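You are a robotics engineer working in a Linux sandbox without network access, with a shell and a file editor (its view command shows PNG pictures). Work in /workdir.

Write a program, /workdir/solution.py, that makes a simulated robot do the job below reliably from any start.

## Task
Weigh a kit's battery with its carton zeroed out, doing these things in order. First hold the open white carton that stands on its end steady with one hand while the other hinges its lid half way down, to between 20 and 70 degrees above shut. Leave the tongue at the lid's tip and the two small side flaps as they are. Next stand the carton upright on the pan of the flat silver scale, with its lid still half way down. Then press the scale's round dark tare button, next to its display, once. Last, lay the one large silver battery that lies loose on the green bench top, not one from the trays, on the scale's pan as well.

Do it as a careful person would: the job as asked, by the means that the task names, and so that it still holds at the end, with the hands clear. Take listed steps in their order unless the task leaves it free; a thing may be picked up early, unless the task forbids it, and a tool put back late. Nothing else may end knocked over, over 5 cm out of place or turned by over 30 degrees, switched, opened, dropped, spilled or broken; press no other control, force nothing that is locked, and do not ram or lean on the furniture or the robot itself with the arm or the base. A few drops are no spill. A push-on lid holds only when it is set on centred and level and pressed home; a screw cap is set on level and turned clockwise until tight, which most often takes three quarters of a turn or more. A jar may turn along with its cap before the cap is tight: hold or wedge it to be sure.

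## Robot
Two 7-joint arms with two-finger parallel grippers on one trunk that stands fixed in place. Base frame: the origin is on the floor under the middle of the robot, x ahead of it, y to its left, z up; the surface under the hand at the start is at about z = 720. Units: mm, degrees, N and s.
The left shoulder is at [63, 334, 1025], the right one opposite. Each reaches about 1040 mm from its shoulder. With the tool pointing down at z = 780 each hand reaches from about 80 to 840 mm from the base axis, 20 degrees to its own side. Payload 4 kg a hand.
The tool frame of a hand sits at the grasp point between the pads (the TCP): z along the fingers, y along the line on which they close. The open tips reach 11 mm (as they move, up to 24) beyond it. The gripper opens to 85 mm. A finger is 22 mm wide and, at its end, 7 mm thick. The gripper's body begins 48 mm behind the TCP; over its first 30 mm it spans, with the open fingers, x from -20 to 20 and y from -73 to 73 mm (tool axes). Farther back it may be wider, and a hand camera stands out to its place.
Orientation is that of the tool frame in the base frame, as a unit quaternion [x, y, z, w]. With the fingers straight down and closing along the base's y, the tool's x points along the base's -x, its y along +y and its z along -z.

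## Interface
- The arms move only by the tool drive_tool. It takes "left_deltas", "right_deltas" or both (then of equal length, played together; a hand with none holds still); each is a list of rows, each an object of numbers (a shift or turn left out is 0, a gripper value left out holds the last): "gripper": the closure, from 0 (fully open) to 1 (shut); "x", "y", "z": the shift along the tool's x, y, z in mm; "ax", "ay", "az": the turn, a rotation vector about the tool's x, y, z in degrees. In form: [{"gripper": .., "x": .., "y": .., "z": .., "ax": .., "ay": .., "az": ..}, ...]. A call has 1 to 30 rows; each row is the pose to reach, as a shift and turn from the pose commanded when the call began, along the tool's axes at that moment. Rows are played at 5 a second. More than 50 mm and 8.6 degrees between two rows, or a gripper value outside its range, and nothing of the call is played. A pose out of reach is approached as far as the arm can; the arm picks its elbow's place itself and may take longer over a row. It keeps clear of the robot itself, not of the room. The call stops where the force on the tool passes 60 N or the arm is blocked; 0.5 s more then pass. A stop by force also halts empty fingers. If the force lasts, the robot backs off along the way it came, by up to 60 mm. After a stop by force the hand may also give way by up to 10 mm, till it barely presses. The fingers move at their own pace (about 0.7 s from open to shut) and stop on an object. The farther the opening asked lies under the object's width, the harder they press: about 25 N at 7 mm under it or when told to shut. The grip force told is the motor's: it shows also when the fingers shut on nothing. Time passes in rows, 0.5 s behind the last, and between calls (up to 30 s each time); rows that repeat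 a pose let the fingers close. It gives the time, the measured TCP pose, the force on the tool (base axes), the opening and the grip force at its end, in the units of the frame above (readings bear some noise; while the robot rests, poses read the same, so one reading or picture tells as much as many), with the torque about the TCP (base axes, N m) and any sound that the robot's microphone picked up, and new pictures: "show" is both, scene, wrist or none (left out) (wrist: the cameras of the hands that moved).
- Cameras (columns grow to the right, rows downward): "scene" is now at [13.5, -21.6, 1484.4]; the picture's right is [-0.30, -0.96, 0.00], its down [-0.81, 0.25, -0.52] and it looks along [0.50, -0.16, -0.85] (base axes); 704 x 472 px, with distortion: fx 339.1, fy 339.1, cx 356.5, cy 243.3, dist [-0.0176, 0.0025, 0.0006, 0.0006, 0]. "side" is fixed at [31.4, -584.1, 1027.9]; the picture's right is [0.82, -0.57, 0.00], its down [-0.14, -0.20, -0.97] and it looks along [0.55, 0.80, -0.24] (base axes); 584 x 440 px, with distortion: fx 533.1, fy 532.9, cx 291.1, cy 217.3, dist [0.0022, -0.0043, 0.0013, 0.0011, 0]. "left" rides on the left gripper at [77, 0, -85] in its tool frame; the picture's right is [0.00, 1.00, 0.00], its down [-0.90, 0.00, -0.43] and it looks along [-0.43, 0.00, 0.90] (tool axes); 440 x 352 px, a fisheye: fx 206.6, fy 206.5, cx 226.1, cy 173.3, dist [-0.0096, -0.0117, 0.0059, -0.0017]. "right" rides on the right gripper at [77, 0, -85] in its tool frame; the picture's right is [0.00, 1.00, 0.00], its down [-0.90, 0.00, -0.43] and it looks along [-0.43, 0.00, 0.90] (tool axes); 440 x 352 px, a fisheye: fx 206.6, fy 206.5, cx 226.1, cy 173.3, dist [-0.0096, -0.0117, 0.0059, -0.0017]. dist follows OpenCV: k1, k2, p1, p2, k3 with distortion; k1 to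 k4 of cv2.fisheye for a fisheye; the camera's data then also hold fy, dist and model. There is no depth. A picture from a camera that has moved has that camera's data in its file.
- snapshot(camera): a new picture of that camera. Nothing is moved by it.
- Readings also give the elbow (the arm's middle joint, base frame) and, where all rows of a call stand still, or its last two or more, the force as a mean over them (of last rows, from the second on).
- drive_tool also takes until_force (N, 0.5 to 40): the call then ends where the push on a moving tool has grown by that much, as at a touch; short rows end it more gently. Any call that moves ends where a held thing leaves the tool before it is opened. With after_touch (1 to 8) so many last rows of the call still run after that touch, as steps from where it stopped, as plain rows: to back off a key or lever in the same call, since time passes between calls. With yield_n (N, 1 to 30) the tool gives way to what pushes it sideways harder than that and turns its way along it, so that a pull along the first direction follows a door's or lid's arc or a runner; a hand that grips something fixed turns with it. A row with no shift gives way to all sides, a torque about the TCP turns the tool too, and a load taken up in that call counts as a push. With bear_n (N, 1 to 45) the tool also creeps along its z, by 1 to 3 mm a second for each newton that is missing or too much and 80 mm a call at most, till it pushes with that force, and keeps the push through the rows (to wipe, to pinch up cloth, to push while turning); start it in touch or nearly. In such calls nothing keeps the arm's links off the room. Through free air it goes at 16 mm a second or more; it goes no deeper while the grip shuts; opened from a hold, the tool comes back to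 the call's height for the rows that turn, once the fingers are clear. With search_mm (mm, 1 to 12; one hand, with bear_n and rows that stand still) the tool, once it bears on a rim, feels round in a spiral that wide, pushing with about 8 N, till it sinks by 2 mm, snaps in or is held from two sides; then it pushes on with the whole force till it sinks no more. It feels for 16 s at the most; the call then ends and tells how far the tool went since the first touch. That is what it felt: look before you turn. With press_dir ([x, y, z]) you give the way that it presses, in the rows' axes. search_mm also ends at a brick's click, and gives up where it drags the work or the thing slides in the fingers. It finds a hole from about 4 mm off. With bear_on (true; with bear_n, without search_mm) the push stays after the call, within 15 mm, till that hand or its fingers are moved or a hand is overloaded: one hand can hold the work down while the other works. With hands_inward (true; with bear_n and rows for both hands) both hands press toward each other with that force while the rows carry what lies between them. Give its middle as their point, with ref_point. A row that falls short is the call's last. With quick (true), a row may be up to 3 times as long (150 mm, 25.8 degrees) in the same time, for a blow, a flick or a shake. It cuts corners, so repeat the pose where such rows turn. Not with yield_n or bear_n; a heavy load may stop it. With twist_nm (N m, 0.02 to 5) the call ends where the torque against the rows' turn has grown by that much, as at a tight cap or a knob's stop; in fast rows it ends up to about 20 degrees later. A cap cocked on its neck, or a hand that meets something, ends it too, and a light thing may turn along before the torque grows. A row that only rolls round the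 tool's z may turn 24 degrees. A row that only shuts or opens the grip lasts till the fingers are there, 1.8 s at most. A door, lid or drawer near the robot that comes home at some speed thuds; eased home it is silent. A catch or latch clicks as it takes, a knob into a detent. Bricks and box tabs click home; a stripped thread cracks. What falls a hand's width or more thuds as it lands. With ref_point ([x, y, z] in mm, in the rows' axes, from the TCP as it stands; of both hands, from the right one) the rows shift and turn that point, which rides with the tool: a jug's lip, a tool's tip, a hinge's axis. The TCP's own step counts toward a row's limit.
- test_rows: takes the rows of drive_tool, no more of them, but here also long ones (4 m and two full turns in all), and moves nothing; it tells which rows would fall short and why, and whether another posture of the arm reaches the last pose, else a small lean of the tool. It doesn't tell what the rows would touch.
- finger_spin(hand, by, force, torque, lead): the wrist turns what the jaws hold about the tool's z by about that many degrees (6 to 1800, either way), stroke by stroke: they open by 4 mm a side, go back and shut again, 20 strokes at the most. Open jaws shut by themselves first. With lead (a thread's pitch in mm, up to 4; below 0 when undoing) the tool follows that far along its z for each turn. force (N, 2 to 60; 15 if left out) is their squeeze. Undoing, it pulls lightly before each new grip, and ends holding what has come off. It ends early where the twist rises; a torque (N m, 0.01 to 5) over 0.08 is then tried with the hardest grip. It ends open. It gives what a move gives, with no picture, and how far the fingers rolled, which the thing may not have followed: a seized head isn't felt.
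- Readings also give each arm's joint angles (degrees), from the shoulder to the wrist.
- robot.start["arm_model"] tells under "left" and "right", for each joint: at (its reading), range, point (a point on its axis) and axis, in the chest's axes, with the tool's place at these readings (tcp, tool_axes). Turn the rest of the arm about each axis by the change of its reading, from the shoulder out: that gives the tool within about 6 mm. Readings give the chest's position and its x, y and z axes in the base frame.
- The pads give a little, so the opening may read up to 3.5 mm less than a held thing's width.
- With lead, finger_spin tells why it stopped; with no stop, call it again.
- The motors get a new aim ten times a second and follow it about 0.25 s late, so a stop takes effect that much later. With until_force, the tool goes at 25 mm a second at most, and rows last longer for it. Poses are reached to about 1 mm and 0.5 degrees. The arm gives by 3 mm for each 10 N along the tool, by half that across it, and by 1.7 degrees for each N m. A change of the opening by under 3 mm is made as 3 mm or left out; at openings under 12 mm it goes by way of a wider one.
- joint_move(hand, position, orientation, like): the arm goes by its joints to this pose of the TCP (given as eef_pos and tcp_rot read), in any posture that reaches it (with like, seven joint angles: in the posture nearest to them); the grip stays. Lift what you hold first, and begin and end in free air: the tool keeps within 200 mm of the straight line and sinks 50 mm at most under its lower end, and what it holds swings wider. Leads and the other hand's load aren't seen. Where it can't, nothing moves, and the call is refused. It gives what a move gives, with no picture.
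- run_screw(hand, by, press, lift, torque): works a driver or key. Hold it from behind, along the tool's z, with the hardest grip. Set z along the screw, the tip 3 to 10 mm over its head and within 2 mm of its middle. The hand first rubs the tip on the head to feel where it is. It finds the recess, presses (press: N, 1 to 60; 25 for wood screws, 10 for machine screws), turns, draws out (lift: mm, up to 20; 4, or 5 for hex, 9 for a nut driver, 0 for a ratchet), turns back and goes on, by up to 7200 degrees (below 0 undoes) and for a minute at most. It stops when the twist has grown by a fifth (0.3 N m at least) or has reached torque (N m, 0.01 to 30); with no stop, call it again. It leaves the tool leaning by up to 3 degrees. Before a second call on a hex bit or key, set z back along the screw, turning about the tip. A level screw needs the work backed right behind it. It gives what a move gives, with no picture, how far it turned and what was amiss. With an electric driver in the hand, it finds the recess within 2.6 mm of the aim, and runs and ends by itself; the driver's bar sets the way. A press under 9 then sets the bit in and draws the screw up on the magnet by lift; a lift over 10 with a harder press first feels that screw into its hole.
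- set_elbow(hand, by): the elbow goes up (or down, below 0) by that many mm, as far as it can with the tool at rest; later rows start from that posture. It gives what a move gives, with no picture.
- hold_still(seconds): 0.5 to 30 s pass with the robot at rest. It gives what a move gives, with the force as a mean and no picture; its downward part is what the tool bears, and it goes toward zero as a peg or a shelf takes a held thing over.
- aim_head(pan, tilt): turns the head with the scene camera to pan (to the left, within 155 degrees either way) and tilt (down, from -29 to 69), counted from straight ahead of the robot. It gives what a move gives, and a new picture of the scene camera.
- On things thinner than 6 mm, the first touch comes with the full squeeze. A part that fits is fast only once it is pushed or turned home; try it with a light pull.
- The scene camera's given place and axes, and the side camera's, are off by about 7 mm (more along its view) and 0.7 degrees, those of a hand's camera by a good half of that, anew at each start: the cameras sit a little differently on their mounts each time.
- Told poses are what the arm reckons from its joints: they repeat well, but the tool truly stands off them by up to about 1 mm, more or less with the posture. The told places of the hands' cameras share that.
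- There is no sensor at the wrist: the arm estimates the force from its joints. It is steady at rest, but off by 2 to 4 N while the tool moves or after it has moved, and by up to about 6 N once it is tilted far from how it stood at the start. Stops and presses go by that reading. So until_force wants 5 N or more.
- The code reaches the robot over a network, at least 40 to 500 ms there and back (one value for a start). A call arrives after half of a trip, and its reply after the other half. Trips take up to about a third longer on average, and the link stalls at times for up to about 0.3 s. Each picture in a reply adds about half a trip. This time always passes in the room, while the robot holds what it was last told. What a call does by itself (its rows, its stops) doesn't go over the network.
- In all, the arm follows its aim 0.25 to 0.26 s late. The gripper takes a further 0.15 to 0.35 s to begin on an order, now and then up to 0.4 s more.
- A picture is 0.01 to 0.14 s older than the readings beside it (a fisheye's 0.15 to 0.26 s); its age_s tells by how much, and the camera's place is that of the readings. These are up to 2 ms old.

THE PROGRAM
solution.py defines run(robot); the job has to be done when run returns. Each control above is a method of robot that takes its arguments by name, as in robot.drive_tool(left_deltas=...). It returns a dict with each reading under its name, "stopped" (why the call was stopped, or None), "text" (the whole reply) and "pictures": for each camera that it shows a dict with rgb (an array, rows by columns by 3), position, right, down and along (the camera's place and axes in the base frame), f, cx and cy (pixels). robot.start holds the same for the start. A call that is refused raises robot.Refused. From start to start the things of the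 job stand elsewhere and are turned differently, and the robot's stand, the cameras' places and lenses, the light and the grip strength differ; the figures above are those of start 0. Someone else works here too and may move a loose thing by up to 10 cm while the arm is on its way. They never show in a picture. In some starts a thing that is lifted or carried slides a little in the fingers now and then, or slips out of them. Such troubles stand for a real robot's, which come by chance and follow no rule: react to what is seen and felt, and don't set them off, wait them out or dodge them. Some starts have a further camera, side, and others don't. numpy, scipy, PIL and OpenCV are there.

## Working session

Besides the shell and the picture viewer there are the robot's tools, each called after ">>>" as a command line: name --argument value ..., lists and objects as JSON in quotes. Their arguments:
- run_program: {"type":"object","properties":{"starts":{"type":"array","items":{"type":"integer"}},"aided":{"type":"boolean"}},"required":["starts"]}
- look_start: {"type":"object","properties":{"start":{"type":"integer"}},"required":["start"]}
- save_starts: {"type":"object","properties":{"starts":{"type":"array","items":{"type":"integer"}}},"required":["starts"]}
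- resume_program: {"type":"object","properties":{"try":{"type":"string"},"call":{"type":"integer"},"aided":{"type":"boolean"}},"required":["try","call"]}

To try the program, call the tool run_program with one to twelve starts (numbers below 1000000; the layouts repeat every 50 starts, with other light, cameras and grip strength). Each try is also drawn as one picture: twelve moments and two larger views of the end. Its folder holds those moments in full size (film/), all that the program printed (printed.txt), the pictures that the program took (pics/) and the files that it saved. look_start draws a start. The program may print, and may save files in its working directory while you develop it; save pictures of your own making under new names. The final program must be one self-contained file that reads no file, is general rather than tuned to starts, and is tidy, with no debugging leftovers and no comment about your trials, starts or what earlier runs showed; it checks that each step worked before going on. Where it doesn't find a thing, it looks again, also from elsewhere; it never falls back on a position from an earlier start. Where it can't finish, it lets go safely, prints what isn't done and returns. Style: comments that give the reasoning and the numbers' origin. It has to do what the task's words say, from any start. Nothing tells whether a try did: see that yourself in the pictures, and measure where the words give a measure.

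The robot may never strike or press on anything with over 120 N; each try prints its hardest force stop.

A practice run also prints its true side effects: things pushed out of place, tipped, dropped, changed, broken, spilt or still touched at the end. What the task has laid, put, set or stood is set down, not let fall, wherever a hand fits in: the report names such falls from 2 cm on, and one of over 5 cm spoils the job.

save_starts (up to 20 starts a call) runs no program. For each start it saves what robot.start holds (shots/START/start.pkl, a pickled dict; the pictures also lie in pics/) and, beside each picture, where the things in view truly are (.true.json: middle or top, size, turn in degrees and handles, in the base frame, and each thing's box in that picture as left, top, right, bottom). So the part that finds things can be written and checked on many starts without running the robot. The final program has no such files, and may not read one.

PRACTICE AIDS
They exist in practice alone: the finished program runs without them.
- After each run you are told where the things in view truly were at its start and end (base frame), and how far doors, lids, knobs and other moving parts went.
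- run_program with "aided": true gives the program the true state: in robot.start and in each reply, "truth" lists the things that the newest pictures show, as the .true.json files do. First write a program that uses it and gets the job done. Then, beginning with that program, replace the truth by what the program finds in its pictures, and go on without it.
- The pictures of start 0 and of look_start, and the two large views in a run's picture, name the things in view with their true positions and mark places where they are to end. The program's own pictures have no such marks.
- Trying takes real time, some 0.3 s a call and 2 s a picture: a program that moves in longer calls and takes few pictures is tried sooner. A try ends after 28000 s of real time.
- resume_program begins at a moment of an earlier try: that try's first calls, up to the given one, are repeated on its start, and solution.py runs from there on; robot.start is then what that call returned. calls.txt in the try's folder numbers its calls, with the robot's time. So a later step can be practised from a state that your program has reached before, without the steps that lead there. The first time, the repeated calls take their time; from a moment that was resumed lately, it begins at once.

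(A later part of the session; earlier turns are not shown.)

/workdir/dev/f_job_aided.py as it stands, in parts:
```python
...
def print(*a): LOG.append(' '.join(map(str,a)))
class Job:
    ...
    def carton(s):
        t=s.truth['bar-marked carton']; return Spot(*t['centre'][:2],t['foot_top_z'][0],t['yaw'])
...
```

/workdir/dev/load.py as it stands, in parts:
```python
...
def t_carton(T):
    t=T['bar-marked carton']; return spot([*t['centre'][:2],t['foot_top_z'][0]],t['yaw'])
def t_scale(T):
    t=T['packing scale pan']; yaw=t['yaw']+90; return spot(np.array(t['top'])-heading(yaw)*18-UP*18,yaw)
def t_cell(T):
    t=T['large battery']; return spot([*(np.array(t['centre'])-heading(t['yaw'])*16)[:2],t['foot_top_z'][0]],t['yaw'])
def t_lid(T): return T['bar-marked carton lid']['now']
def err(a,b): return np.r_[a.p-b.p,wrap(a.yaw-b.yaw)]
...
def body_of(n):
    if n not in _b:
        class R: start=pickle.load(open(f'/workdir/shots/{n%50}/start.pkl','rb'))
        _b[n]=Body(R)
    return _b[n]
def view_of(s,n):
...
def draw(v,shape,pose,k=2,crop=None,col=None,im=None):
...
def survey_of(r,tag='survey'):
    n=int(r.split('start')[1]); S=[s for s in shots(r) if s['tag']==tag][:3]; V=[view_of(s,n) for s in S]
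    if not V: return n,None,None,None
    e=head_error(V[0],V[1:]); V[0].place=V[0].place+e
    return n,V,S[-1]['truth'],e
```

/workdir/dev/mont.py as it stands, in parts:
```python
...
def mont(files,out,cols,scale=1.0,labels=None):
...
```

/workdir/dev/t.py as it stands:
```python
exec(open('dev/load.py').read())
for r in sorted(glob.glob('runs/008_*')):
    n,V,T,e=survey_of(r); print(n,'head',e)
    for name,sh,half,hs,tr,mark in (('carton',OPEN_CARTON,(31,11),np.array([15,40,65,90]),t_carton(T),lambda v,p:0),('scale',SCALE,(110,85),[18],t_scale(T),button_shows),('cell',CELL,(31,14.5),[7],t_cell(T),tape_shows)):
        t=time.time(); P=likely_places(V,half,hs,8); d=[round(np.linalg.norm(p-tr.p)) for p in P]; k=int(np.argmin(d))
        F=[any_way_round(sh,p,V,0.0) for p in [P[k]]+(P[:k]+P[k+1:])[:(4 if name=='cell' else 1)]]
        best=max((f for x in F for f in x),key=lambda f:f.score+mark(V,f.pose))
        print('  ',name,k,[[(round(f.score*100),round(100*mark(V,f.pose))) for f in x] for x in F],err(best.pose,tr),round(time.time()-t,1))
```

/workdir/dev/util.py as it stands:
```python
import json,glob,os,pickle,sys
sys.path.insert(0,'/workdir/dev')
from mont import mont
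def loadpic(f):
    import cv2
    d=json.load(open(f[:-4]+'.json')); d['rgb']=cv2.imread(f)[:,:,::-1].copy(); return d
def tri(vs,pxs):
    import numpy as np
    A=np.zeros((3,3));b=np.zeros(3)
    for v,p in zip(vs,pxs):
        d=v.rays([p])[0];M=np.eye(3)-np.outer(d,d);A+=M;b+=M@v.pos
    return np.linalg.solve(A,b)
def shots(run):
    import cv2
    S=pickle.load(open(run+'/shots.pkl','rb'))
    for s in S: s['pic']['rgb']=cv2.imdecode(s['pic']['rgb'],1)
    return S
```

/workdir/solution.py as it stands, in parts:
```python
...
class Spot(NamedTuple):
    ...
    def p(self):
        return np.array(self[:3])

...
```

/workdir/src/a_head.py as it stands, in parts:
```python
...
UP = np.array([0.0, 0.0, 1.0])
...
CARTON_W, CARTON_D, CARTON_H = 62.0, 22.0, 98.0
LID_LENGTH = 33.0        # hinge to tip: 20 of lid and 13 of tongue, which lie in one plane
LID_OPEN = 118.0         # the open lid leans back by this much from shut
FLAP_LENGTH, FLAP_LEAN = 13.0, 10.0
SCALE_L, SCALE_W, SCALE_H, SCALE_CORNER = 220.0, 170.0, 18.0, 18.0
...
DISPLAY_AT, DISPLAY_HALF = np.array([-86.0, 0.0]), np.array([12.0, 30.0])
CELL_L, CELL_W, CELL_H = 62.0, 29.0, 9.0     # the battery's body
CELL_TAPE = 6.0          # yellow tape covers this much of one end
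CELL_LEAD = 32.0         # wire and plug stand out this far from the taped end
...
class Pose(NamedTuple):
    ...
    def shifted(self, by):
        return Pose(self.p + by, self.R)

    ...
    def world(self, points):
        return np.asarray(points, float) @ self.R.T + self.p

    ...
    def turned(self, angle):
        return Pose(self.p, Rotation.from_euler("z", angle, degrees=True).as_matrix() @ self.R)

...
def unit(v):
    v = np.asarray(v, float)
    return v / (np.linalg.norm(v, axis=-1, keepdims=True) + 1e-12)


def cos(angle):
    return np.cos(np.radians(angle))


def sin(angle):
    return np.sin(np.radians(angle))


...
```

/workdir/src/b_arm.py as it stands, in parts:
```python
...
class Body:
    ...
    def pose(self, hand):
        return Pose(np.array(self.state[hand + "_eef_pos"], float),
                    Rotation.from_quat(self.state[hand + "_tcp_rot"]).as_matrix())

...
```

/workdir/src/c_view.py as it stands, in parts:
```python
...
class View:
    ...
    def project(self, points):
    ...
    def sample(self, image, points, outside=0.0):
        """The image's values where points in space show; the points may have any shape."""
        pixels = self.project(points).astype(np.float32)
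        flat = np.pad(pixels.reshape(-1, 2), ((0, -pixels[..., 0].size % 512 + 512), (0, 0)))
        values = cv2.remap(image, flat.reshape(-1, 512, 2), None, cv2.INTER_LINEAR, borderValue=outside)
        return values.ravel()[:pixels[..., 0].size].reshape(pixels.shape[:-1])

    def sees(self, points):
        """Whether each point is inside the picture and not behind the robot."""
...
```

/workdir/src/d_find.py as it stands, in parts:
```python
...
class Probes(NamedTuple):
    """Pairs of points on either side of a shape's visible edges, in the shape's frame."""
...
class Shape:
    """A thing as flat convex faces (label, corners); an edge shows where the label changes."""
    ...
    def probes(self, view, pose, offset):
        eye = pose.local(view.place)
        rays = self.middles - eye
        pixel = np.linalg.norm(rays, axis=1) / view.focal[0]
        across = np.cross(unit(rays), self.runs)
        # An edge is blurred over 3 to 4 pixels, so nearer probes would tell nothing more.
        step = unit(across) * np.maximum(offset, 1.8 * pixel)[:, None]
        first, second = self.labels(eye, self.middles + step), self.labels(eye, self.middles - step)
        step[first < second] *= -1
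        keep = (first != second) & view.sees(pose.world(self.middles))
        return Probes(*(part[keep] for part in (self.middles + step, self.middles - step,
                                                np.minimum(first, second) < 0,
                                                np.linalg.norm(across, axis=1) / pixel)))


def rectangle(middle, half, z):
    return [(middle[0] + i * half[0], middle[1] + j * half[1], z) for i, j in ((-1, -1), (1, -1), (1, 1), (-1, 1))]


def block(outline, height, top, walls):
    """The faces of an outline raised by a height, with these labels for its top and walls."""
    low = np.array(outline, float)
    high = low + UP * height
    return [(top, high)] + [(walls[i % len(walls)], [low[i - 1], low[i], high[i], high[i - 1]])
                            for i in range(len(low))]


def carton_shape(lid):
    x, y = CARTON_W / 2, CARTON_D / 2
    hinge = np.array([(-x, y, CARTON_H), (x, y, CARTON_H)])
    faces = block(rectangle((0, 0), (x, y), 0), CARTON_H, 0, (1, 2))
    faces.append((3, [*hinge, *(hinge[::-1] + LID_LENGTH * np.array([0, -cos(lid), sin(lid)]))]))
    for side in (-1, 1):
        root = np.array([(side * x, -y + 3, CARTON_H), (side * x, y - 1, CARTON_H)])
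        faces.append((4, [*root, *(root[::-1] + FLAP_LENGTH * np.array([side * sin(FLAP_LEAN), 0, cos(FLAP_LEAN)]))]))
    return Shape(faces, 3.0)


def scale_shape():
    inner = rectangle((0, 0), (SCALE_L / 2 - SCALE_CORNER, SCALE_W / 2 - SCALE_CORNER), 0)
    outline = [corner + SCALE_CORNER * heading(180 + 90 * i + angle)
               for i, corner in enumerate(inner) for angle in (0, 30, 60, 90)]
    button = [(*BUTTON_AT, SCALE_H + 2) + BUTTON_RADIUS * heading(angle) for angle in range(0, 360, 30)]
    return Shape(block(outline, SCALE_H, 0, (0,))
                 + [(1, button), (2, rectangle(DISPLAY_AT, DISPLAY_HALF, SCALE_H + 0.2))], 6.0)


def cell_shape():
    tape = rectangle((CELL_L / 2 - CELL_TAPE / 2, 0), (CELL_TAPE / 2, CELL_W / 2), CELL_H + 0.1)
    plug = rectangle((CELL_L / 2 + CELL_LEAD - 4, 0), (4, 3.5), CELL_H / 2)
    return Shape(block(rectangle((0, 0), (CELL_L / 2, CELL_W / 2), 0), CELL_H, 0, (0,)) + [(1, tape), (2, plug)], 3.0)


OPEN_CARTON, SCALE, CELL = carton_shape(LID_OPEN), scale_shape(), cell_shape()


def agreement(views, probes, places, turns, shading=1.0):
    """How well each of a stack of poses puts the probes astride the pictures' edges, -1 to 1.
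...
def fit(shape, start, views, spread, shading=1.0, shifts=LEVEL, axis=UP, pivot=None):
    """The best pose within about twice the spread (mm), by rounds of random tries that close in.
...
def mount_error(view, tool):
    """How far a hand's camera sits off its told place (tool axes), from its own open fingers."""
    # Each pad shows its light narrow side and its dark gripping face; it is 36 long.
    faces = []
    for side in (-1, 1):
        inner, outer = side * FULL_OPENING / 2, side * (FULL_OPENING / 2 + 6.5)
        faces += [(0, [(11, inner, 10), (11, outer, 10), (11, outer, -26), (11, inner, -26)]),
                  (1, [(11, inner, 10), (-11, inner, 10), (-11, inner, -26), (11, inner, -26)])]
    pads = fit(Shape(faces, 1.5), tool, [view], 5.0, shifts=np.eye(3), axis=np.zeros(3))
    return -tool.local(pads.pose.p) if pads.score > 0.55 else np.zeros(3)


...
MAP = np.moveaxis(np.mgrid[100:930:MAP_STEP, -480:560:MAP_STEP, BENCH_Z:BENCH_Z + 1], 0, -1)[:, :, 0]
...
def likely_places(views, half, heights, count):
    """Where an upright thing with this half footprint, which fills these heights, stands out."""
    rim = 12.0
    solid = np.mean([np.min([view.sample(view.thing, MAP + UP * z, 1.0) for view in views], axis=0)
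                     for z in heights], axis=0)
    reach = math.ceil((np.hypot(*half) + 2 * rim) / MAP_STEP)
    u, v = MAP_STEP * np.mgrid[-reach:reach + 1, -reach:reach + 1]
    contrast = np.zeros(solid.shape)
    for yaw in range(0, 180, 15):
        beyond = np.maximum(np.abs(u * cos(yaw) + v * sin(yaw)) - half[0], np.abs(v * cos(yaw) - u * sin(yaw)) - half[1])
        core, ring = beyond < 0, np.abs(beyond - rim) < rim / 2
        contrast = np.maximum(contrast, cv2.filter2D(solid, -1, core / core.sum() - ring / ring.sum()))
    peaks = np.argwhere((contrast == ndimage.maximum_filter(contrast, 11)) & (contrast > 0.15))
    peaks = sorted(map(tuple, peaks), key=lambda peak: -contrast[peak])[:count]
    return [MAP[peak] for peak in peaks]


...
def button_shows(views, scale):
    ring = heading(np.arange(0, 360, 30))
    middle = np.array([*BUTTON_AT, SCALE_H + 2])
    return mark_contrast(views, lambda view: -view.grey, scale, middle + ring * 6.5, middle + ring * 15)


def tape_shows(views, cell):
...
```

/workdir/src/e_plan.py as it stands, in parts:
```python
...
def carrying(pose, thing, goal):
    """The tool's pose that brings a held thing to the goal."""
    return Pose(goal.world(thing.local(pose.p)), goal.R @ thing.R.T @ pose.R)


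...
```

```bash
cd /workdir && python - <<'E'
s=open('src/d_find.py').read()
s=s.replace('''    solid = np.mean([np.min([view.sample(view.thing, MAP + UP * z, 1.0) for view in views], axis=0)
                     for z in heights], axis=0)
''','''    # The mean over the pictures, the near ones first; what none of them sees counts as covered.
    filled, weights = 1e-3, 1e-3
    for view in views:
        for z in heights:
            points = MAP + UP * z
            weight = view.sees(points) * view.focal[0] ** 2 / np.sum((points - view.place) ** 2, axis=-1)
            filled, weights = filled + weight * view.sample(view.thing, points), weights + weight
    solid = filled / weights
''')
s=s.replace('''    return Shape(block(outline, SCALE_H, 0, (0,))
                 + [(1, button), (2, rectangle(DISPLAY_AT, DISPLAY_HALF, SCALE_H + 0.2))], 6.0)''','''    # Its walls mirror the bench and do not show, so the top alone stands for it.
    return Shape([(0, np.array(outline) + UP * SCALE_H), (1, button),
                  (2, rectangle(DISPLAY_AT, DISPLAY_HALF, SCALE_H + 0.2))], 6.0)''')
open('src/d_find.py','w').write(s)
E
sed -i 's/\[:(4 if name==.cell. else 1)\]/[:1]/' dev/t.py; python dev/t.py | tr -d ',' | sed 's/) (/|/g; s/[()]//g' | paste - - - - | sed 's/  */ /g'
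```

```text
10 head [ 3.2 -0.8 0. ]	 carton 2 [[51 0|37 0] [5 0|-2 0]] [-4.8 -2.4 0. -0.7] 6.2	 scale 0 [[60 52|60 0] [18 3|16 -13]] [-9.7 -0.1 0. -0.8] 2.8	 cell 0 [[51 60|50 1] [34 9|28 -7]] [-2.2 0.7 0. 0.2] 2.5
11 head [-1.6 3.2 0. ]	 carton 0 [[65 0|48 0] [9 0|8 0]] [-1.8 -0.5 0. -1. ] 5.7	 scale 0 [[47 39|47 0] [17 12|15 -17]] [-4.5 0. 0. 0.4] 2.9	 cell 0 [[51 1|55 65] [32 4|26 -10]] [-0.5 -2.3 0. 0.5] 2.7
12 head [16.8 3.2 0. ]	 carton 0 [[78 0|43 0] [8 0|6 0]] [-0.2 -3.6 0. -2.8] 5.9	 scale 0 [[70 43|70 0] [18 8|17 -14]] [-1.1 -2.8 0. -0.8] 3.3	 cell 0 [[60 0|60 89] [35 1|36 0]] [ 0.1 -2.9 0. 0.3] 3.4
14 head [ 2.4 -14.4 0. ]	 carton 0 [[73 0|42 0] [19 0|18 0]] [ 0.8 -3.2 0. -2.1] 4.6	 scale 0 [[70 0|70 58] [23 0|23 0]] [-1.7 -2. 0. -0. ] 2.7	 cell 0 [[65 68|61 1] [37 -4|36 2]] [ 0.9 -2.7 0. 1.4] 2.5
15 head [-2.4 -1.6 0. ]	 carton 0 [[64 0|34 0] [-2 0|-10 0]] [-1.4 -1.5 0. -1.6] 4.8	 scale 0 [[66 74|66 0] [15 10|14 2]] [ 1.2 -0.9 0. -0.1] 2.4	 cell 0 [[52 0|52 86] [29 0|30 -4]] [-1.4 -1.6 0. 0. ] 2.5
16 head [ 5.6 -8. 0. ]	 carton 0 [[71 0|40 0] [-12 0|-7 0]] [-0.3 -0.2 0. -0.5] 5.5	 scale 0 [[66 42|66 0] [38 0|37 25]] [-3.6 3. 0. -0.5] 2.1	 cell 0 [[51 0|50 77] [33 -13|33 -2]] [ 0.2 -0.3 0. -0.4] 2.5
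17 head [-15.2 -18.4 0. ]	 carton 1 [[55 0|41 0] [-10 0|-12 0]] [ 1.2 -1.5 0. 2.5] 5.1	 scale 0 [[46 17|46 0] [27 0|27 0]] [ 0.6 2.7 0. -0.3] 2.0	 cell 0 [[58 79|56 1] [42 -3|37 0]] [ 2.5 -2.1 0. -0.1] 2.7
18 head [-1.6 -7.2 0. ]	 carton 1 [[47 0|26 0] [1 0|-2 0]] [-1. -1.7 0. 0.3] 4.5	 scale 0 [[44 28|44 0] [13 13|12 -6]] [-4.3 2.6 0. -0.1] 2.3	 cell 6 [[33 70|31 0] [29 -24|29 -12]] [ 4.3 -1.6 0. -0.6] 1.8
2 head [ 3.2 -1.6 0. ]	 carton 1 [[50 0|31 0] [-7 0|-12 0]] [-1. -0.5 0. -0.6] 3.3	 scale 0 [[58 1|58 31] [28 0|28 -1]] [-4.9 3.9 0. -0.4] 2.6	 cell 0 [[50 65|44 2] [44 -1|44 -3]] [ 1.9 -0.6 0. 0.7] 1.3
5 head [-2.4 -7.2 0. ]	 carton 0 [[73 0|40 0] [-11 0|-15 0]] [-0.1 1.1 0. -1.5] 4.9	 scale 0 [[67 39|67 0] [18 2|17 -16]] [-2.8 0.2 0. -0.9] 2.7	 cell 0 [[55 71|54 1] [34 -7|35 -7]] [0.1 2.3 0. 0.6] 3.2
8 head [2.4 1.6 0. ]	 carton 1 [[61 0|38 0] [21 0|20 0]] [-1.5 -1.7 0. -1.7] 5.5	 scale 0 [[56 47|56 0] [33 1|32 0]] [-5.3 -2.5 0. -0.7] 2.9	 cell 0 [[65 73|60 1] [37 -8|36 0]] [-3.4 -0.7 0. 0.5] 2.9
9 head [-8.8 -0.8 0. ]	 carton 0 [[43 0|33 0] [11 0|6 0]] [-0.3 2.9 0. 2.7] 5.2	 scale 0 [[44 10|44 0] [27 2|27 -1]] [-4.2 5.7 0. 0.1] 2.0	 cell 0 [[53 49|49 0] [40 -2|40 1]] [0.5 2. 0. 0.2] 2.3
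```

```bash
cd /workdir && python - <<'E'
s=open('src/d_find.py').read()
s=s.replace('''    # Its walls mirror the bench and do not show, so the top alone stands for it.
    return Shape([(0, np.array(outline) + UP * SCALE_H), (1, button),
                  (2, rectangle(DISPLAY_AT, DISPLAY_HALF, SCALE_H + 0.2))], 6.0)''','''    # The lower half of its walls mirrors the bench and does not show.
    return Shape(block(np.array(outline) + UP * SCALE_H / 2, SCALE_H / 2, 0, (0,))
                 + [(1, button), (2, rectangle(DISPLAY_AT, DISPLAY_HALF, SCALE_H + 0.2))], 6.0)''')
s+='''def lid_angle(views, carton):
    """The lid's angle above shut that fits the pictures best, with its score."""
    def score(lid, offset):
        probes = [carton_shape(lid).probes(view, carton, offset) for view in views]
        return agreement(views, probes, carton.p[None], carton.R[None])[0]

    # 4 degrees move the lid's tip by 2.3 mm, which probes 1.5 mm off the edge still catch.
    rough = max(range(0, 140, 4), key=lambda lid: score(lid, 1.5))
    return float(max(range(rough - 3, rough + 4), key=lambda lid: score(lid, 0.0)))


'''
open('src/d_find.py','w').write(s)
E
cat > dev/t.py <<'E'
exec(open('dev/load.py').read())
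rng=np.random.default_rng(1)
def jit(p,s=4): return p.shifted(np.r_[rng.normal(0,s,2),0]).turned(rng.normal(0,s))
def show(f,tr): return f"{err(f.pose,tr)}{round(f.score*100)}".replace(' ',',').replace(',,',',').replace(',,',',').replace('[,','[')
for r in sorted(glob.glob('runs/008_*')):
    n=int(r.split('start')[1]); S={}
    for s in shots(r): S.setdefault(s['tag'],s)
    V={k:view_of(s,n) for k,s in S.items()}
    tr=t_carton(S['above']['truth']); o=[n,open(r+'/log.txt').read().split('\n')[1][5:24]]
    f=fit(OPEN_CARTON,jit(tr),[V['above']],5); o+=['above',show(f,tr),round(100*fit(OPEN_CARTON,jit(tr).turned(180),[V['above']],5).score)]
    f=fit(OPEN_CARTON,f.pose,[V['above'],V['ready']],2); o+=['+ready',show(f,tr)]
    tr=t_carton(S['held']['truth']); h=fit(OPEN_CARTON,f.pose,[V['held']],2,shifts=np.eye(3)); o+=['held',show(h,tr)]
    l=lid_angle([V['lid']],h.pose); g=fit(carton_shape(l),h.pose,[V['lid']],1.5,shifts=np.eye(3)); o+=['lid',l,lid_angle([V['lid']],g.pose),t_lid(S['lid']['truth']),show(g,tr)]
    tr=t_carton(S['stood']['truth']); f=fit(carton_shape(l),jit(tr,2),[V['stood']],3); o+=['stood',show(f,tr)]
    print(*o)
E
python dev/t.py
```

```text
10 , ('right', 0, 34.0 above [0.1,-4.9,0.,-1.1]68 62 +ready [0.7,-3.5,0.,-0.7]59 held [2.2,-2.,-3.4,0.3]60 lid 49.0 49.0 45.1 [1.9,-1.5,-0.8,1.2]58 stood [-0.1,-1.7,0.,1.9]69
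11  ('right', 180, 34. above [-0.8,-0.3,0.,-0.1]68 31 +ready [-0.1,1.4,0.,0.9]70 held [0.5,1.6,-1.6,-0.3]61 lid 44.0 44.0 41.2 [0.5,1.6,-0.9,1.,]67 stood [1.9,0.9,0.,-0.4]69
12 , ('right', 90, 34. above [1.4,0.9,0.,0.9]64 52 +ready [2.,0.3,0.,-0.3]63 held [1.6,1.3,-1.7,-0.2]57 lid 36.0 36.0 33.6 [1.5,1.1,0.,-0.2]61 stood [1.7,1.8,0.,1.6]68
14  ('left', 0, 34.0), above [-0.2,0.2,0.,-0.2]72 57 +ready [-1.,1.6,0.,-0.2]68 held [-1.9,-0.1,-3.9,-0.3]66 lid 45.0 46.0 41.8 [-1.9,-0.3,-1.9,-0.6]69 stood [-1.9,2.2,0.,0.7]66
15  ('left', 180, 34.0 above [2.8,-0.8,0.,-1.4]72 64 +ready [1.4,0.4,0.,0.1]73 held [0.1,-2.4,-3.,0.1]64 lid 43.0 42.0 40.8 [-0.1,-1.3,-3.7,0.8]68 stood [0.,-0.5,0.,-1.,]66
16  ('left', 180, 34.0 above [-0.9,1.1,0.,-0.8]69 41 +ready [0.3,1.3,0.,-0.4]67 held [1.3,0.8,-2.5,0.1]59 lid 47.0 47.0 44.2 [0.5,-0.,-0.3,1.1]64 stood [-11.,-1.1,0.,3.7]38
17  ('left', 90, 34.0) above [-0.,2.4,0.,-0.2]67 64 +ready [-0.2,3.7,0.,-0.3]63 held [0.3,1.2,-3.2,0.2]57 lid 41.0 40.0 39.7 [0.4,1.7,-1.6,0.6]56 stood [1.,1.2,0.,0.6]68
18  ('right', 0, 34.0) above [-1.1,-2.1,0.,-0.9]65 61 +ready [-0.6,-1.4,0.,-1.,]61 held [2.2,-2.3,-2.4,-0.1]58 lid 49.0 49.0 47.4 [1.5,-1.8,-1.2,-0.6]55 stood [0.4,-2.8,0.,-1.6]70
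2  ('right', 90, 34.0 above [0.9,1.2,0.,0.4]62 53 +ready [1.2,1.2,0.,0.2]51 held [1.8,2.,-2.3,0.8]47 lid 38.0 56.0 36.8 [1.7,1.9,-0.8,1.6]48 stood [2.,1.4,0.,0.5]72
5  ('left', 90, 24.0) above [-0.5,-1.5,0.,0.4]67 58 +ready [-0.3,0.,0.,-0.6]72 held [-1.4,-2.8,-3.1,-1.,]58 lid 45.0 45.0 34.9 [-0.2,-2.,-1.6,-0.1]66 stood [0.,-1.8,0.,2.2]54
8  ('left', 180, 34.0 above [2.6,-0.8,0.,0.4]68 60 +ready [1.3,0.,0.,-0.3]69 held [0.,-0.8,-1.5,-0.7]63 lid 49.0 49.0 45.6 [-0.3,-0.9,-0.3,0.4]67 stood [-0.4,1.,0.,-0.2]60
9 , ('right', 0, 34.0 above [1.,1.5,0.,-0.3]70 34 +ready [0.4,2.,0.,-0.7]68 held [0.7,2.1,-1.,0.1]63 lid 46.0 39.0 44.4 [0.5,0.8,0.4,0.3]65 stood [2.5,2.5,0.,0.5]75
```

```bash
cd /workdir && cat > dev/t.py <<'E'
exec(open('dev/load.py').read())
def shape(lid,q):
    x,y,H=q['W']/2,q['D']/2,q['H']
    faces=block(rectangle((0,0),(x,y),0),H,0,(1,2))
    hinge=np.array([0,y+q['hy'],H+q['hz']]); ray=np.array([0,-cos(lid),sin(lid)]); X=np.array([1.,0,0])
    for w,a,b in ((q['lw'],0,q['l1']),(q['tw'],q['l1'],q['l2'])):
        faces.append((3,[hinge+X*i*w+ray*r for i,r in ((-1,a),(1,a),(1,b),(-1,b))]))
    for side in (-1,1):
        root=np.array([(side*(x+q['fx']),q['f0'],H),(side*(x+q['fx']),q['f1'],H)])
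        faces.append((4,[*root,*(root[::-1]+q['fl']*np.array([side*sin(FLAP_LEAN),0,cos(FLAP_LEAN)]))]))
    return Shape(faces,2.0)
q=dict(W=62,D=22,H=98,hy=0,hz=0,lw=30.5,tw=29.5,l1=20,l2=33,f0=-7,f1=9,fl=13,fx=0)
D=[]
for r in sorted(glob.glob('runs/008_*')):
    n=int(r.split('start')[1])
    for s in shots(r):
        if s['tag'] in('ready','around','lid') or s['tag']=='stood' and n not in(11,16): D.append([view_of(s,n),t_lid(s['truth']),t_carton(s['truth']),t_carton(s['truth']),s['tag'],body_of(n).pose(s['cam'])])
def tot(q):
    o=0
    for v,l,p,*_ in D: o+=agreement([v],[shape(l,q).probes(v,p,0.0)],p.p[None],p.R[None])[0]
    return o/len(D)
for it in range(3):
    for d in D: d[2]=fit(shape(d[1],q),d[2],[d[0]],2 if it==0 else 1,shifts=np.eye(3)).pose
    best=tot(q)
    for k in list(q)[1:]:
        for st in (1,-1,.5,-.5):
            while True:
                r=dict(q); r[k]+=st; t=tot(r)
                if t>best+2e-4: best,q=t,r
                else: break
    print(best,q,flush=True)
for tag in ('ready','around','lid','stood'):
    E=np.array([(d[2].p-d[3].p)@d[5].R for d in D if d[4]==tag]); print(tag,E.mean(0),E.std(0))
E
time python dev/t.py
```

```text
0.7370830199915146 {'W': 62, 'D': 22, 'H': 98, 'hy': 0, 'hz': 0, 'lw': 31.5, 'tw': 29.0, 'l1': 21, 'l2': 33, 'f0': -5, 'f1': 9, 'fl': 13, 'fx': 0}
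0.7460099572914306 {'W': 62, 'D': 22, 'H': 98, 'hy': 0, 'hz': 0, 'lw': 31.5, 'tw': 29.0, 'l1': 21, 'l2': 33, 'f0': -5, 'f1': 9, 'fl': 13, 'fx': 0}
0.7464411131099469 {'W': 62, 'D': 22, 'H': 98, 'hy': 0, 'hz': 0, 'lw': 31.5, 'tw': 29.0, 'l1': 21, 'l2': 33, 'f0': -5, 'f1': 9, 'fl': 13, 'fx': 0}
ready [-1.1  0.6  1.2] [1.2 1.3 2.1]
around [-1.2  0.9  2.4] [0.8 1.2 0.9]
lid [-0.5  0.9  2.1] [0.9 0.9 0.9]
stood [0.2 0.9 0.1] [1.4 1.  1.6]
real	1m40.031s
user	1m38.650s
sys	0m2.681s
```

```bash
cd /workdir && python - <<'E'
s=open('src/d_find.py').read()
old=s[s.index('def carton_shape(lid):'):s.index('def scale_shape():')]
new='''def carton_shape(lid):
    x, y = CARTON_W / 2, CARTON_D / 2
    faces = block(rectangle((0, 0), (x, y), 0), CARTON_H, 0, (1, 2))
    for half, start, end in ((x, 0.0, LID_LENGTH), (x - 2, LID_LENGTH, LID_LENGTH + TONGUE_LENGTH)):
        faces.append((3, [(side * half, y - out * cos(lid), CARTON_H + out * sin(lid))
                          for side, out in ((-1, start), (1, start), (1, end), (-1, end))]))
    for side in (-1, 1):
        faces.append((4, [(side * (x + out * sin(FLAP_LEAN)), edge, CARTON_H + out * cos(FLAP_LEAN))
                          for edge, out in ((6 - y, 0), (y - 2, 0), (y - 2, FLAP_LENGTH), (6 - y, FLAP_LENGTH))]))
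    return Shape(faces, 3.0)


'''
s=s.replace(old,new)
s=s.replace("inner, 10)","inner, 8)").replace("outer, 10)","outer, 8)").replace("-26)","-28)")
old=s[s.index('def lid_angle('):]
new='''def lid_angle(views, carton):
    """The lid's angle above shut that fits the pictures best."""
    # The carton's place may be off by a millimetre or two, which would pass for several degrees.
    places = carton.p + np.mgrid[-2:3, -2:3, -2:3].reshape(3, -1).T * 0.8
    turns = np.tile(carton.R, (len(places), 1, 1))

    def score(lid):
        shape = carton_shape(lid)
        return agreement(views, [shape.probes(view, carton, 0.0) for view in views], places, turns).max()

    rough = max(range(0, 136, 3), key=score)
    return float(max((rough - 1, rough, rough + 1), key=score))


'''
s=s.replace(old,new)
open('src/d_find.py','w').write(s)
s=open('src/a_head.py').read()
s=s.replace("LID_LENGTH = 33.0        # hinge to tip: 20 of lid and 13 of tongue, which lie in one plane","LID_LENGTH, TONGUE_LENGTH = 21.0, 12.0       # the tongue carries on in the lid's plane")
open('src/a_head.py','w').write(s)
E
cat > dev/t.py <<'E'
exec(open('dev/load.py').read())
rng=np.random.default_rng(1)
def jit(p,s=4): return p.shifted(np.r_[rng.normal(0,s,2),0]).turned(rng.normal(0,s))
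def show(f,tr): return '('+' '.join('%.1f'%e for e in err(f.pose,tr))+f") {round(f.score*100)}"
for r in sorted(glob.glob('runs/008_*')):
    n=int(r.split('start')[1]); S={}
    for s in shots(r): S.setdefault(s['tag'],s)
    V={k:view_of(s,n) for k,s in S.items()}
    tr=t_carton(S['above']['truth']); o=[n,open(r+'/log.txt').read().split('\n')[1].split(')')[0].split(',',2)[2]]
    f=fit(OPEN_CARTON,jit(tr),[V['above']],5); o+=['above',round(100*f.score)]
    f=fit(OPEN_CARTON,f.pose,[V['above'],V['ready']],2); o+=['+ready',show(f,tr),round(100*fit(OPEN_CARTON,f.pose.turned(180),[V['above'],V['ready']],3).score)]
    tr=t_carton(S['held']['truth']); h=fit(OPEN_CARTON,f.pose,[V['held']],2,shifts=np.eye(3)); o+=['held',show(h,tr)]
    t=time.time();l=lid_angle([V['lid']],h.pose);t=time.time()-t; g=fit(carton_shape(l),h.pose,[V['lid']],1.5,shifts=np.eye(3)); o+=['lid',l,t_lid(S['lid']['truth']),round(100*g.score),lid_angle([V['held']],h.pose)]
    tr=t_carton(S['stood']['truth']); f=fit(carton_shape(l),jit(tr,2),[V['stood']],3); o+=['stood',show(f,tr),lid_angle([V['stood']],f.pose),round(t,1)]
    print(*o)
E
python dev/t.py
```

```text
10  0, 34.0 above 67 +ready (-1.5 -4.0 0.0 -0.3) 62 43 held (0.9 -2.8 -2.0 0.3) 68 lid 48.0 45.1 64 118.0 stood (-1.3 -2.7 0.0 1.1) 70 44.0 0.5
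11  180, 34.0 above 73 +ready (0.7 0.4 0.0 1.0) 75 31 held (1.3 -0.2 -0.3 -0.4) 78 lid 42.0 41.2 77 118.0 stood (1.9 -0.2 0.0 -1.4) 73 38.0 0.5
12  90, 34.0 above 67 +ready (2.1 -0.9 0.0 -0.2) 76 44 held (2.0 -0.0 -0.6 -0.5) 76 lid 34.0 33.6 71 118.0 stood (2.3 0.7 0.0 -0.6) 73 46.0 0.4
14  0, 34.0 above 75 +ready (-0.0 1.8 0.0 0.3) 75 39 held (-0.8 0.8 -2.6 -0.2) 76 lid 41.0 41.8 80 118.0 stood (-1.5 2.1 0.0 1.2) 68 42.0 0.4
15  180, 34.0 above 76 +ready (1.7 1.5 0.0 0.3) 80 32 held (0.5 -0.6 -1.7 -0.4) 78 lid 42.0 40.8 80 118.0 stood (-0.6 0.9 0.0 -1.7) 67 41.0 0.4
16  180, 34.0 above 73 +ready (-2.2 0.8 0.0 1.1) 71 31 held (-0.3 0.2 -1.6 -0.0) 70 lid 42.0 44.2 71 118.0 stood (-12.7 -1.7 0.0 4.8) 37 90.0 0.4
17  90, 34.0 above 71 +ready (-1.2 4.5 0.0 0.6) 75 49 held (-0.3 2.5 -2.4 0.7) 75 lid 39.0 39.7 72 118.0 stood (0.4 2.6 0.0 0.9) 72 46.0 0.5
18  0, 34.0 above 67 +ready (-1.9 -1.5 0.0 -0.3) 64 43 held (0.8 -2.1 -1.3 0.3) 67 lid 47.0 47.4 63 77.0 stood (-0.7 -2.4 0.0 0.0) 74 46.0 0.4
2  90, 34.0 above 67 +ready (1.2 -1.1 0.0 -0.4) 63 42 held (1.7 0.4 -1.3 0.1) 66 lid 56.0 36.8 72 119.0 stood (0.1 -0.4 0.0 0.7) 45 45.0 0.4
5  90, 24.0 above 70 +ready (0.6 1.7 0.0 -0.9) 77 47 held (0.5 0.4 -1.8 -0.7) 75 lid 45.0 34.9 81 116.0 stood (-0.8 0.6 0.0 0.7) 55 34.0 0.4
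8  180, 34.0 above 69 +ready (1.4 0.4 0.0 0.2) 72 27 held (1.1 0.6 -0.2 -0.5) 77 lid 46.0 45.6 80 118.0 stood (-1.2 1.1 0.0 -1.1) 62 46.0 0.4
9  0, 34.0 above 74 +ready (1.5 0.1 0.0 -0.9) 75 31 held (1.8 0.7 0.2 0.1) 75 lid 43.0 44.4 79 118.0 stood (1.6 1.5 0.0 0.6) 77 43.0 0.4
```

```bash
cd /workdir && cat > dev/t.py <<'E'
exec(open('dev/load.py').read())
ims=[];lab=[]
for n,tag,ls in ((2,'lid',(37,56)),(5,'lid',(35,45)),(18,'held',(118,77))):
    S={}
    for s in shots(f'runs/008_start{n}'): S.setdefault(s['tag'],s)
    v=view_of(S[tag],n); tr=t_carton(S['held']['truth'])
    for l in ls:
        g=fit(carton_shape(l),tr,[v],1.5,shifts=np.eye(3)); print(n,l,err(g.pose,tr),g.score)
        ims.append(draw(v,carton_shape(l),g.pose,2,600)[100:500]); lab.append(f'{n} {l}')
    print([round(100*fit(carton_shape(l),tr,[v],1.5,shifts=np.eye(3)).score) for l in range(20,125,5)])
mont(ims,'dev/m.png',2,1,lab)
E
python dev/t.py
```

```text
2 37 [ 1.8  1.  -1.2  0.7] 0.6207544364123053
2 56 [1.6 0.5 0.4 0.7] 0.7189922258684418
[45, 48, 51, 66, 49, 44, 49, 73, 45, 30, 18, 16, 18, 18, 18, 18, 17, 18, 17, 17, 18]
5 35 [-0.  -0.1 -2.  -0.2] 0.6727453867925637
5 45 [ 0.5  0.3 -0.4 -0.8] 0.8087571832588434
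[57, 63, 62, 67, 63, 81, 55, 40, 38, 34, 30, 30, 31, 31, 33, 33, 33, 33, 34, 34, 33]
18 118 [ 0.7 -2.2 -1.1  0. ] 0.6720043140982866
18 77 [ 1.2 -2.1 -2.9 -0.2] 0.7247806006227555
[40, 39, 38, 38, 40, 39, 44, 57, 57, 60, 59, 59, 61, 47, 46, 47, 46, 54, 62, 67, 67]
```

View /workdir/dev/m.png

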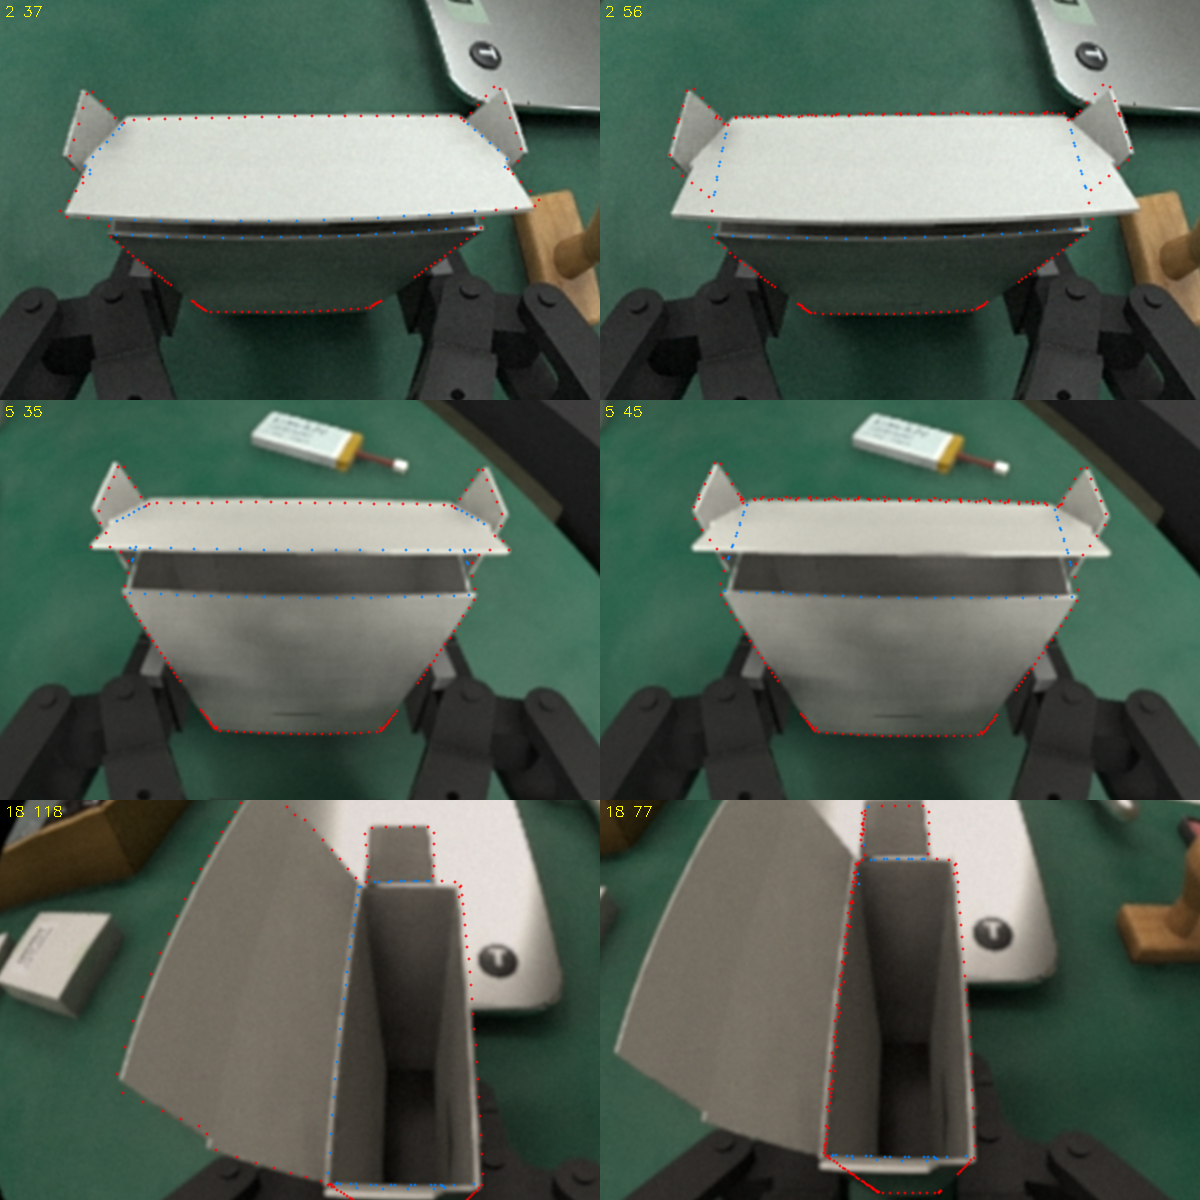

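```bash
cd /workdir && python - <<'E'
s=open('src/d_find.py').read()
old=s[s.index('        keep = (first != second)'):s.index('def rectangle(')]
new='''        keep = (first != second) & view.sees(pose.world(self.middles))
        middles, step = self.middles[keep], step[keep]
        # Edges that fall on one another in the picture, as those of a face seen edge on
        # do, share their weight: else such a pose would count one edge several times.
        pixels = view.project(pose.world(middles))
        runs = view.project(pose.world(middles + self.runs[keep])) - pixels
        lengths, along = np.linalg.norm(runs, axis=1) + 0.01, unit(runs)
        beside = along[:, ::-1] * (1, -1)
        apart, ahead = (np.abs(axis @ pixels.T - np.sum(axis * pixels, axis=1)[:, None]) for axis in (beside, along))
        overlap = np.clip((lengths[:, None] + lengths) / 2 - ahead, 0, lengths) * (apart < 3)
        return Probes(middles + step, middles - step, np.minimum(first, second)[keep] < 0,
                      lengths ** 2 / overlap.sum(axis=1))


'''
s=s.replace(old,new)
s=s.replace('''        across = np.cross(unit(rays), self.runs)
''','').replace("step = unit(across) *","step = unit(np.cross(rays, self.runs)) *")
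s=s.replace('''        return agreement(views, [shape.probes(view, carton, 0.0) for view in views], places, turns).max()
''','''        probes = [shape.probes(view, carton, 0.0) for view in views]
        # Summed, not averaged: a lid that explains more of the edges is the likelier one.
        return (agreement(views, probes, places, turns).max() - 0.3) * sum(probe.weight.sum() for probe in probes)
''')
s=s.replace('"""The lid\'s angle above shut that fits the pictures best."""','"""The lid\'s angle above shut that fits the pictures best."""')
open('src/d_find.py','w').write(s)
E
cat > dev/t_close.py <<'E'
exec(open('dev/load.py').read())
rng=np.random.default_rng(1)
def jit(p,s=4): return p.shifted(np.r_[rng.normal(0,s,2),0]).turned(rng.normal(0,s))
def show(f,tr): return '('+' '.join('%.1f'%e for e in err(f.pose,tr))+f") {round(f.score*100)}"
for r in sorted(glob.glob('runs/008_*')):
    n=int(r.split('start')[1]); S={}
    for s in shots(r): S.setdefault(s['tag'],s)
    V={k:view_of(s,n) for k,s in S.items()}
    tr=t_carton(S['above']['truth']); o=[n,open(r+'/log.txt').read().split('\n')[1].split(')')[0].split(',',2)[2]]
    f=fit(OPEN_CARTON,jit(tr),[V['above']],5); o+=['above',round(100*f.score)]
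    f=fit(OPEN_CARTON,f.pose,[V['above'],V['ready']],2); o+=['+ready',show(f,tr),round(100*fit(OPEN_CARTON,f.pose.turned(180),[V['above'],V['ready']],3).score)]
    tr=t_carton(S['held']['truth']); h=fit(OPEN_CARTON,f.pose,[V['held']],2,shifts=np.eye(3)); o+=['held',round(100*h.score)]
    t=time.time();l=lid_angle([V['lid']],h.pose);t=time.time()-t; g=fit(carton_shape(l),h.pose,[V['lid']],1.5,shifts=np.eye(3)); o+=['lid',l,t_lid(S['lid']['truth']),round(100*g.score),lid_angle([V['held']],h.pose)]
    tr=t_carton(S['stood']['truth']); f=fit(carton_shape(l),jit(tr,2),[V['stood']],3); o+=['stood',show(f,tr),lid_angle([V['stood']],f.pose),round(t,1)]
    print(*o)
E
python dev/t_close.py
```

```text
10  0, 34.0 above 64 +ready (-1.5 -4.1 0.0 -0.5) 62 39 held 68 lid 45.0 45.1 66 118.0 stood (-1.3 -2.8 0.0 1.0) 75 45.0 0.9
11  180, 34.0 above 73 +ready (1.2 0.3 0.0 0.8) 77 24 held 79 lid 40.0 41.2 79 118.0 stood (2.1 -0.3 0.0 -1.6) 74 38.0 0.6
12  90, 34.0 above 70 +ready (2.0 -1.0 0.0 -0.2) 79 46 held 78 lid 33.0 33.6 72 118.0 stood (2.3 0.8 0.0 -0.3) 74 32.0 0.6
14  0, 34.0 above 76 +ready (-0.0 1.8 0.0 0.3) 78 34 held 77 lid 40.0 41.8 78 118.0 stood (-1.4 1.9 0.0 1.1) 69 41.0 0.6
15  180, 34.0 above 76 +ready (1.6 1.5 0.0 0.3) 82 23 held 80 lid 41.0 40.8 82 118.0 stood (-0.6 0.9 0.0 -1.2) 68 42.0 0.5
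16  180, 34.0 above 73 +ready (-1.9 0.5 0.0 0.1) 73 26 held 71 lid 42.0 44.2 71 118.0 stood (23.7 9.5 0.0 3.5) 28 104.0 0.8
17  90, 34.0 above 73 +ready (-1.2 4.5 0.0 1.0) 78 50 held 77 lid 38.0 39.7 74 118.0 stood (0.7 2.4 0.0 0.7) 72 38.0 0.9
18  0, 34.0 above 65 +ready (-1.2 -1.3 0.0 -0.7) 64 41 held 67 lid 47.0 47.4 61 118.0 stood (-0.7 -2.4 0.0 -0.2) 75 44.0 0.6
2  90, 34.0 above 70 +ready (1.2 -1.1 0.0 -0.2) 65 43 held 67 lid 36.0 36.8 66 118.0 stood (1.7 0.8 0.0 0.1) 78 35.0 0.6
5  90, 24.0 above 73 +ready (0.7 1.7 0.0 -0.9) 80 46 held 77 lid 33.0 34.9 76 118.0 stood (0.5 -1.1 0.0 -0.4) 71 29.0 0.9
8  180, 34.0 above 69 +ready (1.4 0.4 0.0 0.2) 74 21 held 78 lid 46.0 45.6 80 118.0 stood (-1.4 1.5 0.0 -0.8) 62 47.0 0.6
9  0, 34.0 above 73 +ready (1.1 0.7 0.0 -0.7) 77 24 held 76 lid 43.0 44.4 78 118.0 stood (1.7 1.5 0.0 0.5) 78 42.0 0.5
```

```bash
cd /workdir && python - <<'E'
s=open('src/d_find.py').read()
old=s[s.index('def cell_shape():'):s.index('OPEN_CARTON, SCALE, CELL')]
new='''def cell_shape():
    tape = rectangle((CELL_L / 2 - CELL_TAPE / 2, 0), (CELL_TAPE / 2, CELL_W / 2), CELL_H + 0.1)
    wire = rectangle((CELL_L / 2 + CELL_LEAD / 2 - 4, 0), (CELL_LEAD / 2 - 4, 2), CELL_H / 2)
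    plug = rectangle((CELL_L / 2 + CELL_LEAD - 4, 0), (4, 3.5), CELL_H / 2)
    return Shape(block(rectangle((0, 0), (CELL_L / 2, CELL_W / 2), 0), CELL_H, 0, (0,))
                 + [(1, tape), (2, wire), (3, plug)], 3.0)


'''
s=s.replace(old,new)
s+='''def in_fingers(shape, expected, tool, view):
    """Where a held thing is now: between the pads it can only sink, shift and rock."""
    def near(drop, spread):
        return fit(shape, expected.shifted(-UP * drop), [view], spread, shifts=tool.R.T[[0, 2]],
                   axis=tool.R[:, 1], pivot=tool.p)

    # Nothing having happened is the likelier case, so another pose has to fit clearly better.
    same = near(0.0, 1.5)
    moved = max((near(drop, 5.0) for drop in (0.0, 12.0, 24.0)), key=lambda found: found.score)
    return moved if moved.score > same.score + 0.06 else same


'''
open('src/d_find.py','w').write(s)
E
cat > dev/t.py <<'E'
exec(open('dev/load.py').read())
rng=np.random.default_rng(1)
def jit(p,s=4): return p.shifted(np.r_[rng.normal(0,s,2),0]).turned(rng.normal(0,s))
def show(f,tr): return '('+' '.join('%.0f'%e for e in err(f.pose,tr))+f"){round(f.score*100)}"
for r in sorted(glob.glob('runs/008_*')):
    n=int(r.split('start')[1]); S={}
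    for s in shots(r): S[s['tag']]=s
    V={k:view_of(s,n) for k,s in S.items()}; b=body_of(n); o=[n]
    def tool(k): b.state=S[k]['state']; return b.pose(S[k]['cam'])
    sh=carton_shape(t_lid(S['lid']['truth'])); ref=fit(sh,t_carton(S['lid']['truth']),[V['lid']],1.5,shifts=np.eye(3)).pose
    for k in ('lifted','carried'):
        ex=carrying(ref,tool('lid'),tool(k)); f=in_fingers(sh,ex,tool(k),V[k]); o+=[k[:4],show(f,ex),'t%.0f'%f.pose.tilt]
    o.append('| scale')
    for k in ('stood','button_high','button'):
        if k in S: tr=t_scale(S[k]['truth']); f=fit(SCALE,jit(tr,3),[V[k]],3); o+=[show(f,tr),'b%.0f'%(100*button_shows([V[k]],f.pose))]
    _,W,T,_=survey_of(r,'survey2')
    if W: tr=t_carton(T); o+=['| onpan',show(fit(sh,jit(tr,2),W,2),tr),round(100*fit(sh,tr.shifted([-50,-50,0]),W,2).score)]
    o.append('| cell')
    for k in ('cell_high','cell_low','cell_carried','cell_laid'):
        if k in S: tr=t_cell(S[k]['truth']); f=fit(CELL,jit(tr,3),[V[k]],3); o+=[show(f,tr),'y%.0f'%(100*tape_shows([V[k]],f.pose))]
    print(*o)
E
python dev/t.py
```

```text
10 lift (0 0 -0 -0)59 t0 carr (5 3 0 0)71 t3 | scale (1 -2 0 -1)68 b0 (-3 -3 0 -0)72 b34 (1 -1 0 0)67 b65 | onpan (-8 -2 0 1)67 27 | cell (-4 3 0 0)70 y74 (-2 -0 0 1)76 y127 (-1 -2 0 0)64 y133 (-1 -2 0 0)69 y121
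11 lift (-0 1 -0 0)79 t0 carr (3 8 -21 -0)73 t5 | scale (3 1 0 -0)80 b88 | onpan (-2 0 0 0)72 8 | cell
12 lift (-0 0 -1 -0)70 t0 carr (-0 1 -0 0)65 t0 | scale (3 1 0 0)62 b0 (1 -3 0 -0)77 b49 (3 -2 0 -0)74 b70 | onpan (1 -3 0 3)70 21 | cell (-0 1 0 -1)75 y74 (-2 -0 0 -0)78 y101 (-1 0 0 -1)64 y0 (-1 -0 0 -1)51 y103
14 lift (0 0 -1 -0)80 t0 carr (-1 2 1 -0)56 t1 | scale (-0 1 0 -1)73 b2 (1 -1 0 0)73 b69 (3 -1 0 -0)76 b76 | onpan (3 -3 0 -2)66 20 | cell (-1 2 0 1)72 y73 (-1 1 0 1)78 y68 (2 -1 0 -0)63 y83 (1 -0 0 -0)47 y107
15 lift (0 1 -1 0)85 t0 carr (-0 1 -0 0)73 t0 | scale (2 1 0 -0)77 b-1 (2 -2 0 0)71 b65 (3 -1 0 0)75 b76 | onpan (-1 -0 0 -2)68 28 | cell (4 2 0 -0)71 y70 (0 1 0 -0)78 y76 (2 0 0 -0)58 y64 (1 -0 0 -0)45 y87
16 lift (-1 -0 -1 -0)70 t0 carr (-18 -11 -38 0)48 t3 | scale (1 1 0 1)75 b-0 (1 -1 0 -0)76 b0 (3 2 0 0)69 b-3 | onpan (-6 0 0 7)41 -8 | cell
17 lift (0 -0 1 -0)69 t0 carr (-0 1 -0 -0)72 t0 | scale (-0 3 0 1)80 b1 (1 -0 0 1)77 b69 (3 1 0 1)75 b77 | onpan (6 -2 0 -1)62 19 | cell (0 4 0 1)71 y54 (-1 3 0 1)76 y65 (1 1 0 1)77 y63 (-1 3 0 1)75 y46
18 lift (-1 -0 -0 -0)55 t1 carr (-0 0 1 0)70 t0 | scale (-1 -0 0 1)75 b0 (2 -0 0 1)72 b53 (3 -1 0 -0)76 b79 | onpan (1 0 0 2)67 24 | cell
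2 lift (-0 1 -1 -0)63 t0 carr (1 1 -0 0)70 t0 | scale (2 -1 0 -0)59 b0 (1 5 0 1)75 b54 (1 1 0 -0)70 b73 | onpan (-3 1 0 -1)68 27 | cell (5 -1 0 1)75 y97 (1 -0 0 0)82 y135 (-2 -0 0 -0)0 y0 (0 -0 0 1)0 y0
5 lift (0 0 1 0)70 t0 carr (2 -2 1 -0)65 t2 | scale (2 0 0 -0)62 b3 (1 0 0 0)76 b61 (3 -0 0 -1)77 b73 | onpan (3 -2 0 2)67 28 | cell (2 -1 0 1)69 y48 (-0 1 0 -0)74 y66 (-0 0 0 -0)67 y87 (0 -1 0 -0)45 y66
8 lift (0 0 -1 0)79 t0 carr (1 -1 -2 0)65 t0 | scale (1 2 0 0)73 b0 (-1 -1 0 0)72 b57 (3 -1 0 -1)76 b78 | onpan (-2 -4 0 -4)64 26 | cell (1 -2 0 -2)67 y42 (1 -0 0 -2)71 y69 (2 -1 0 -1)56 y48 (-1 -0 0 -0)44 y73
9 lift (1 -1 -0 0)81 t1 carr (0 0 -0 -0)77 t0 | scale (1 1 0 -2)75 b0 (-0 3 0 1)72 b61 (2 2 0 0)76 b75 | onpan (6 2 0 2)60 25 | cell (3 2 0 0)72 y77 (3 -0 0 1)79 y101 (2 0 0 -0)61 y0 (2 1 0 0)46 y66
```

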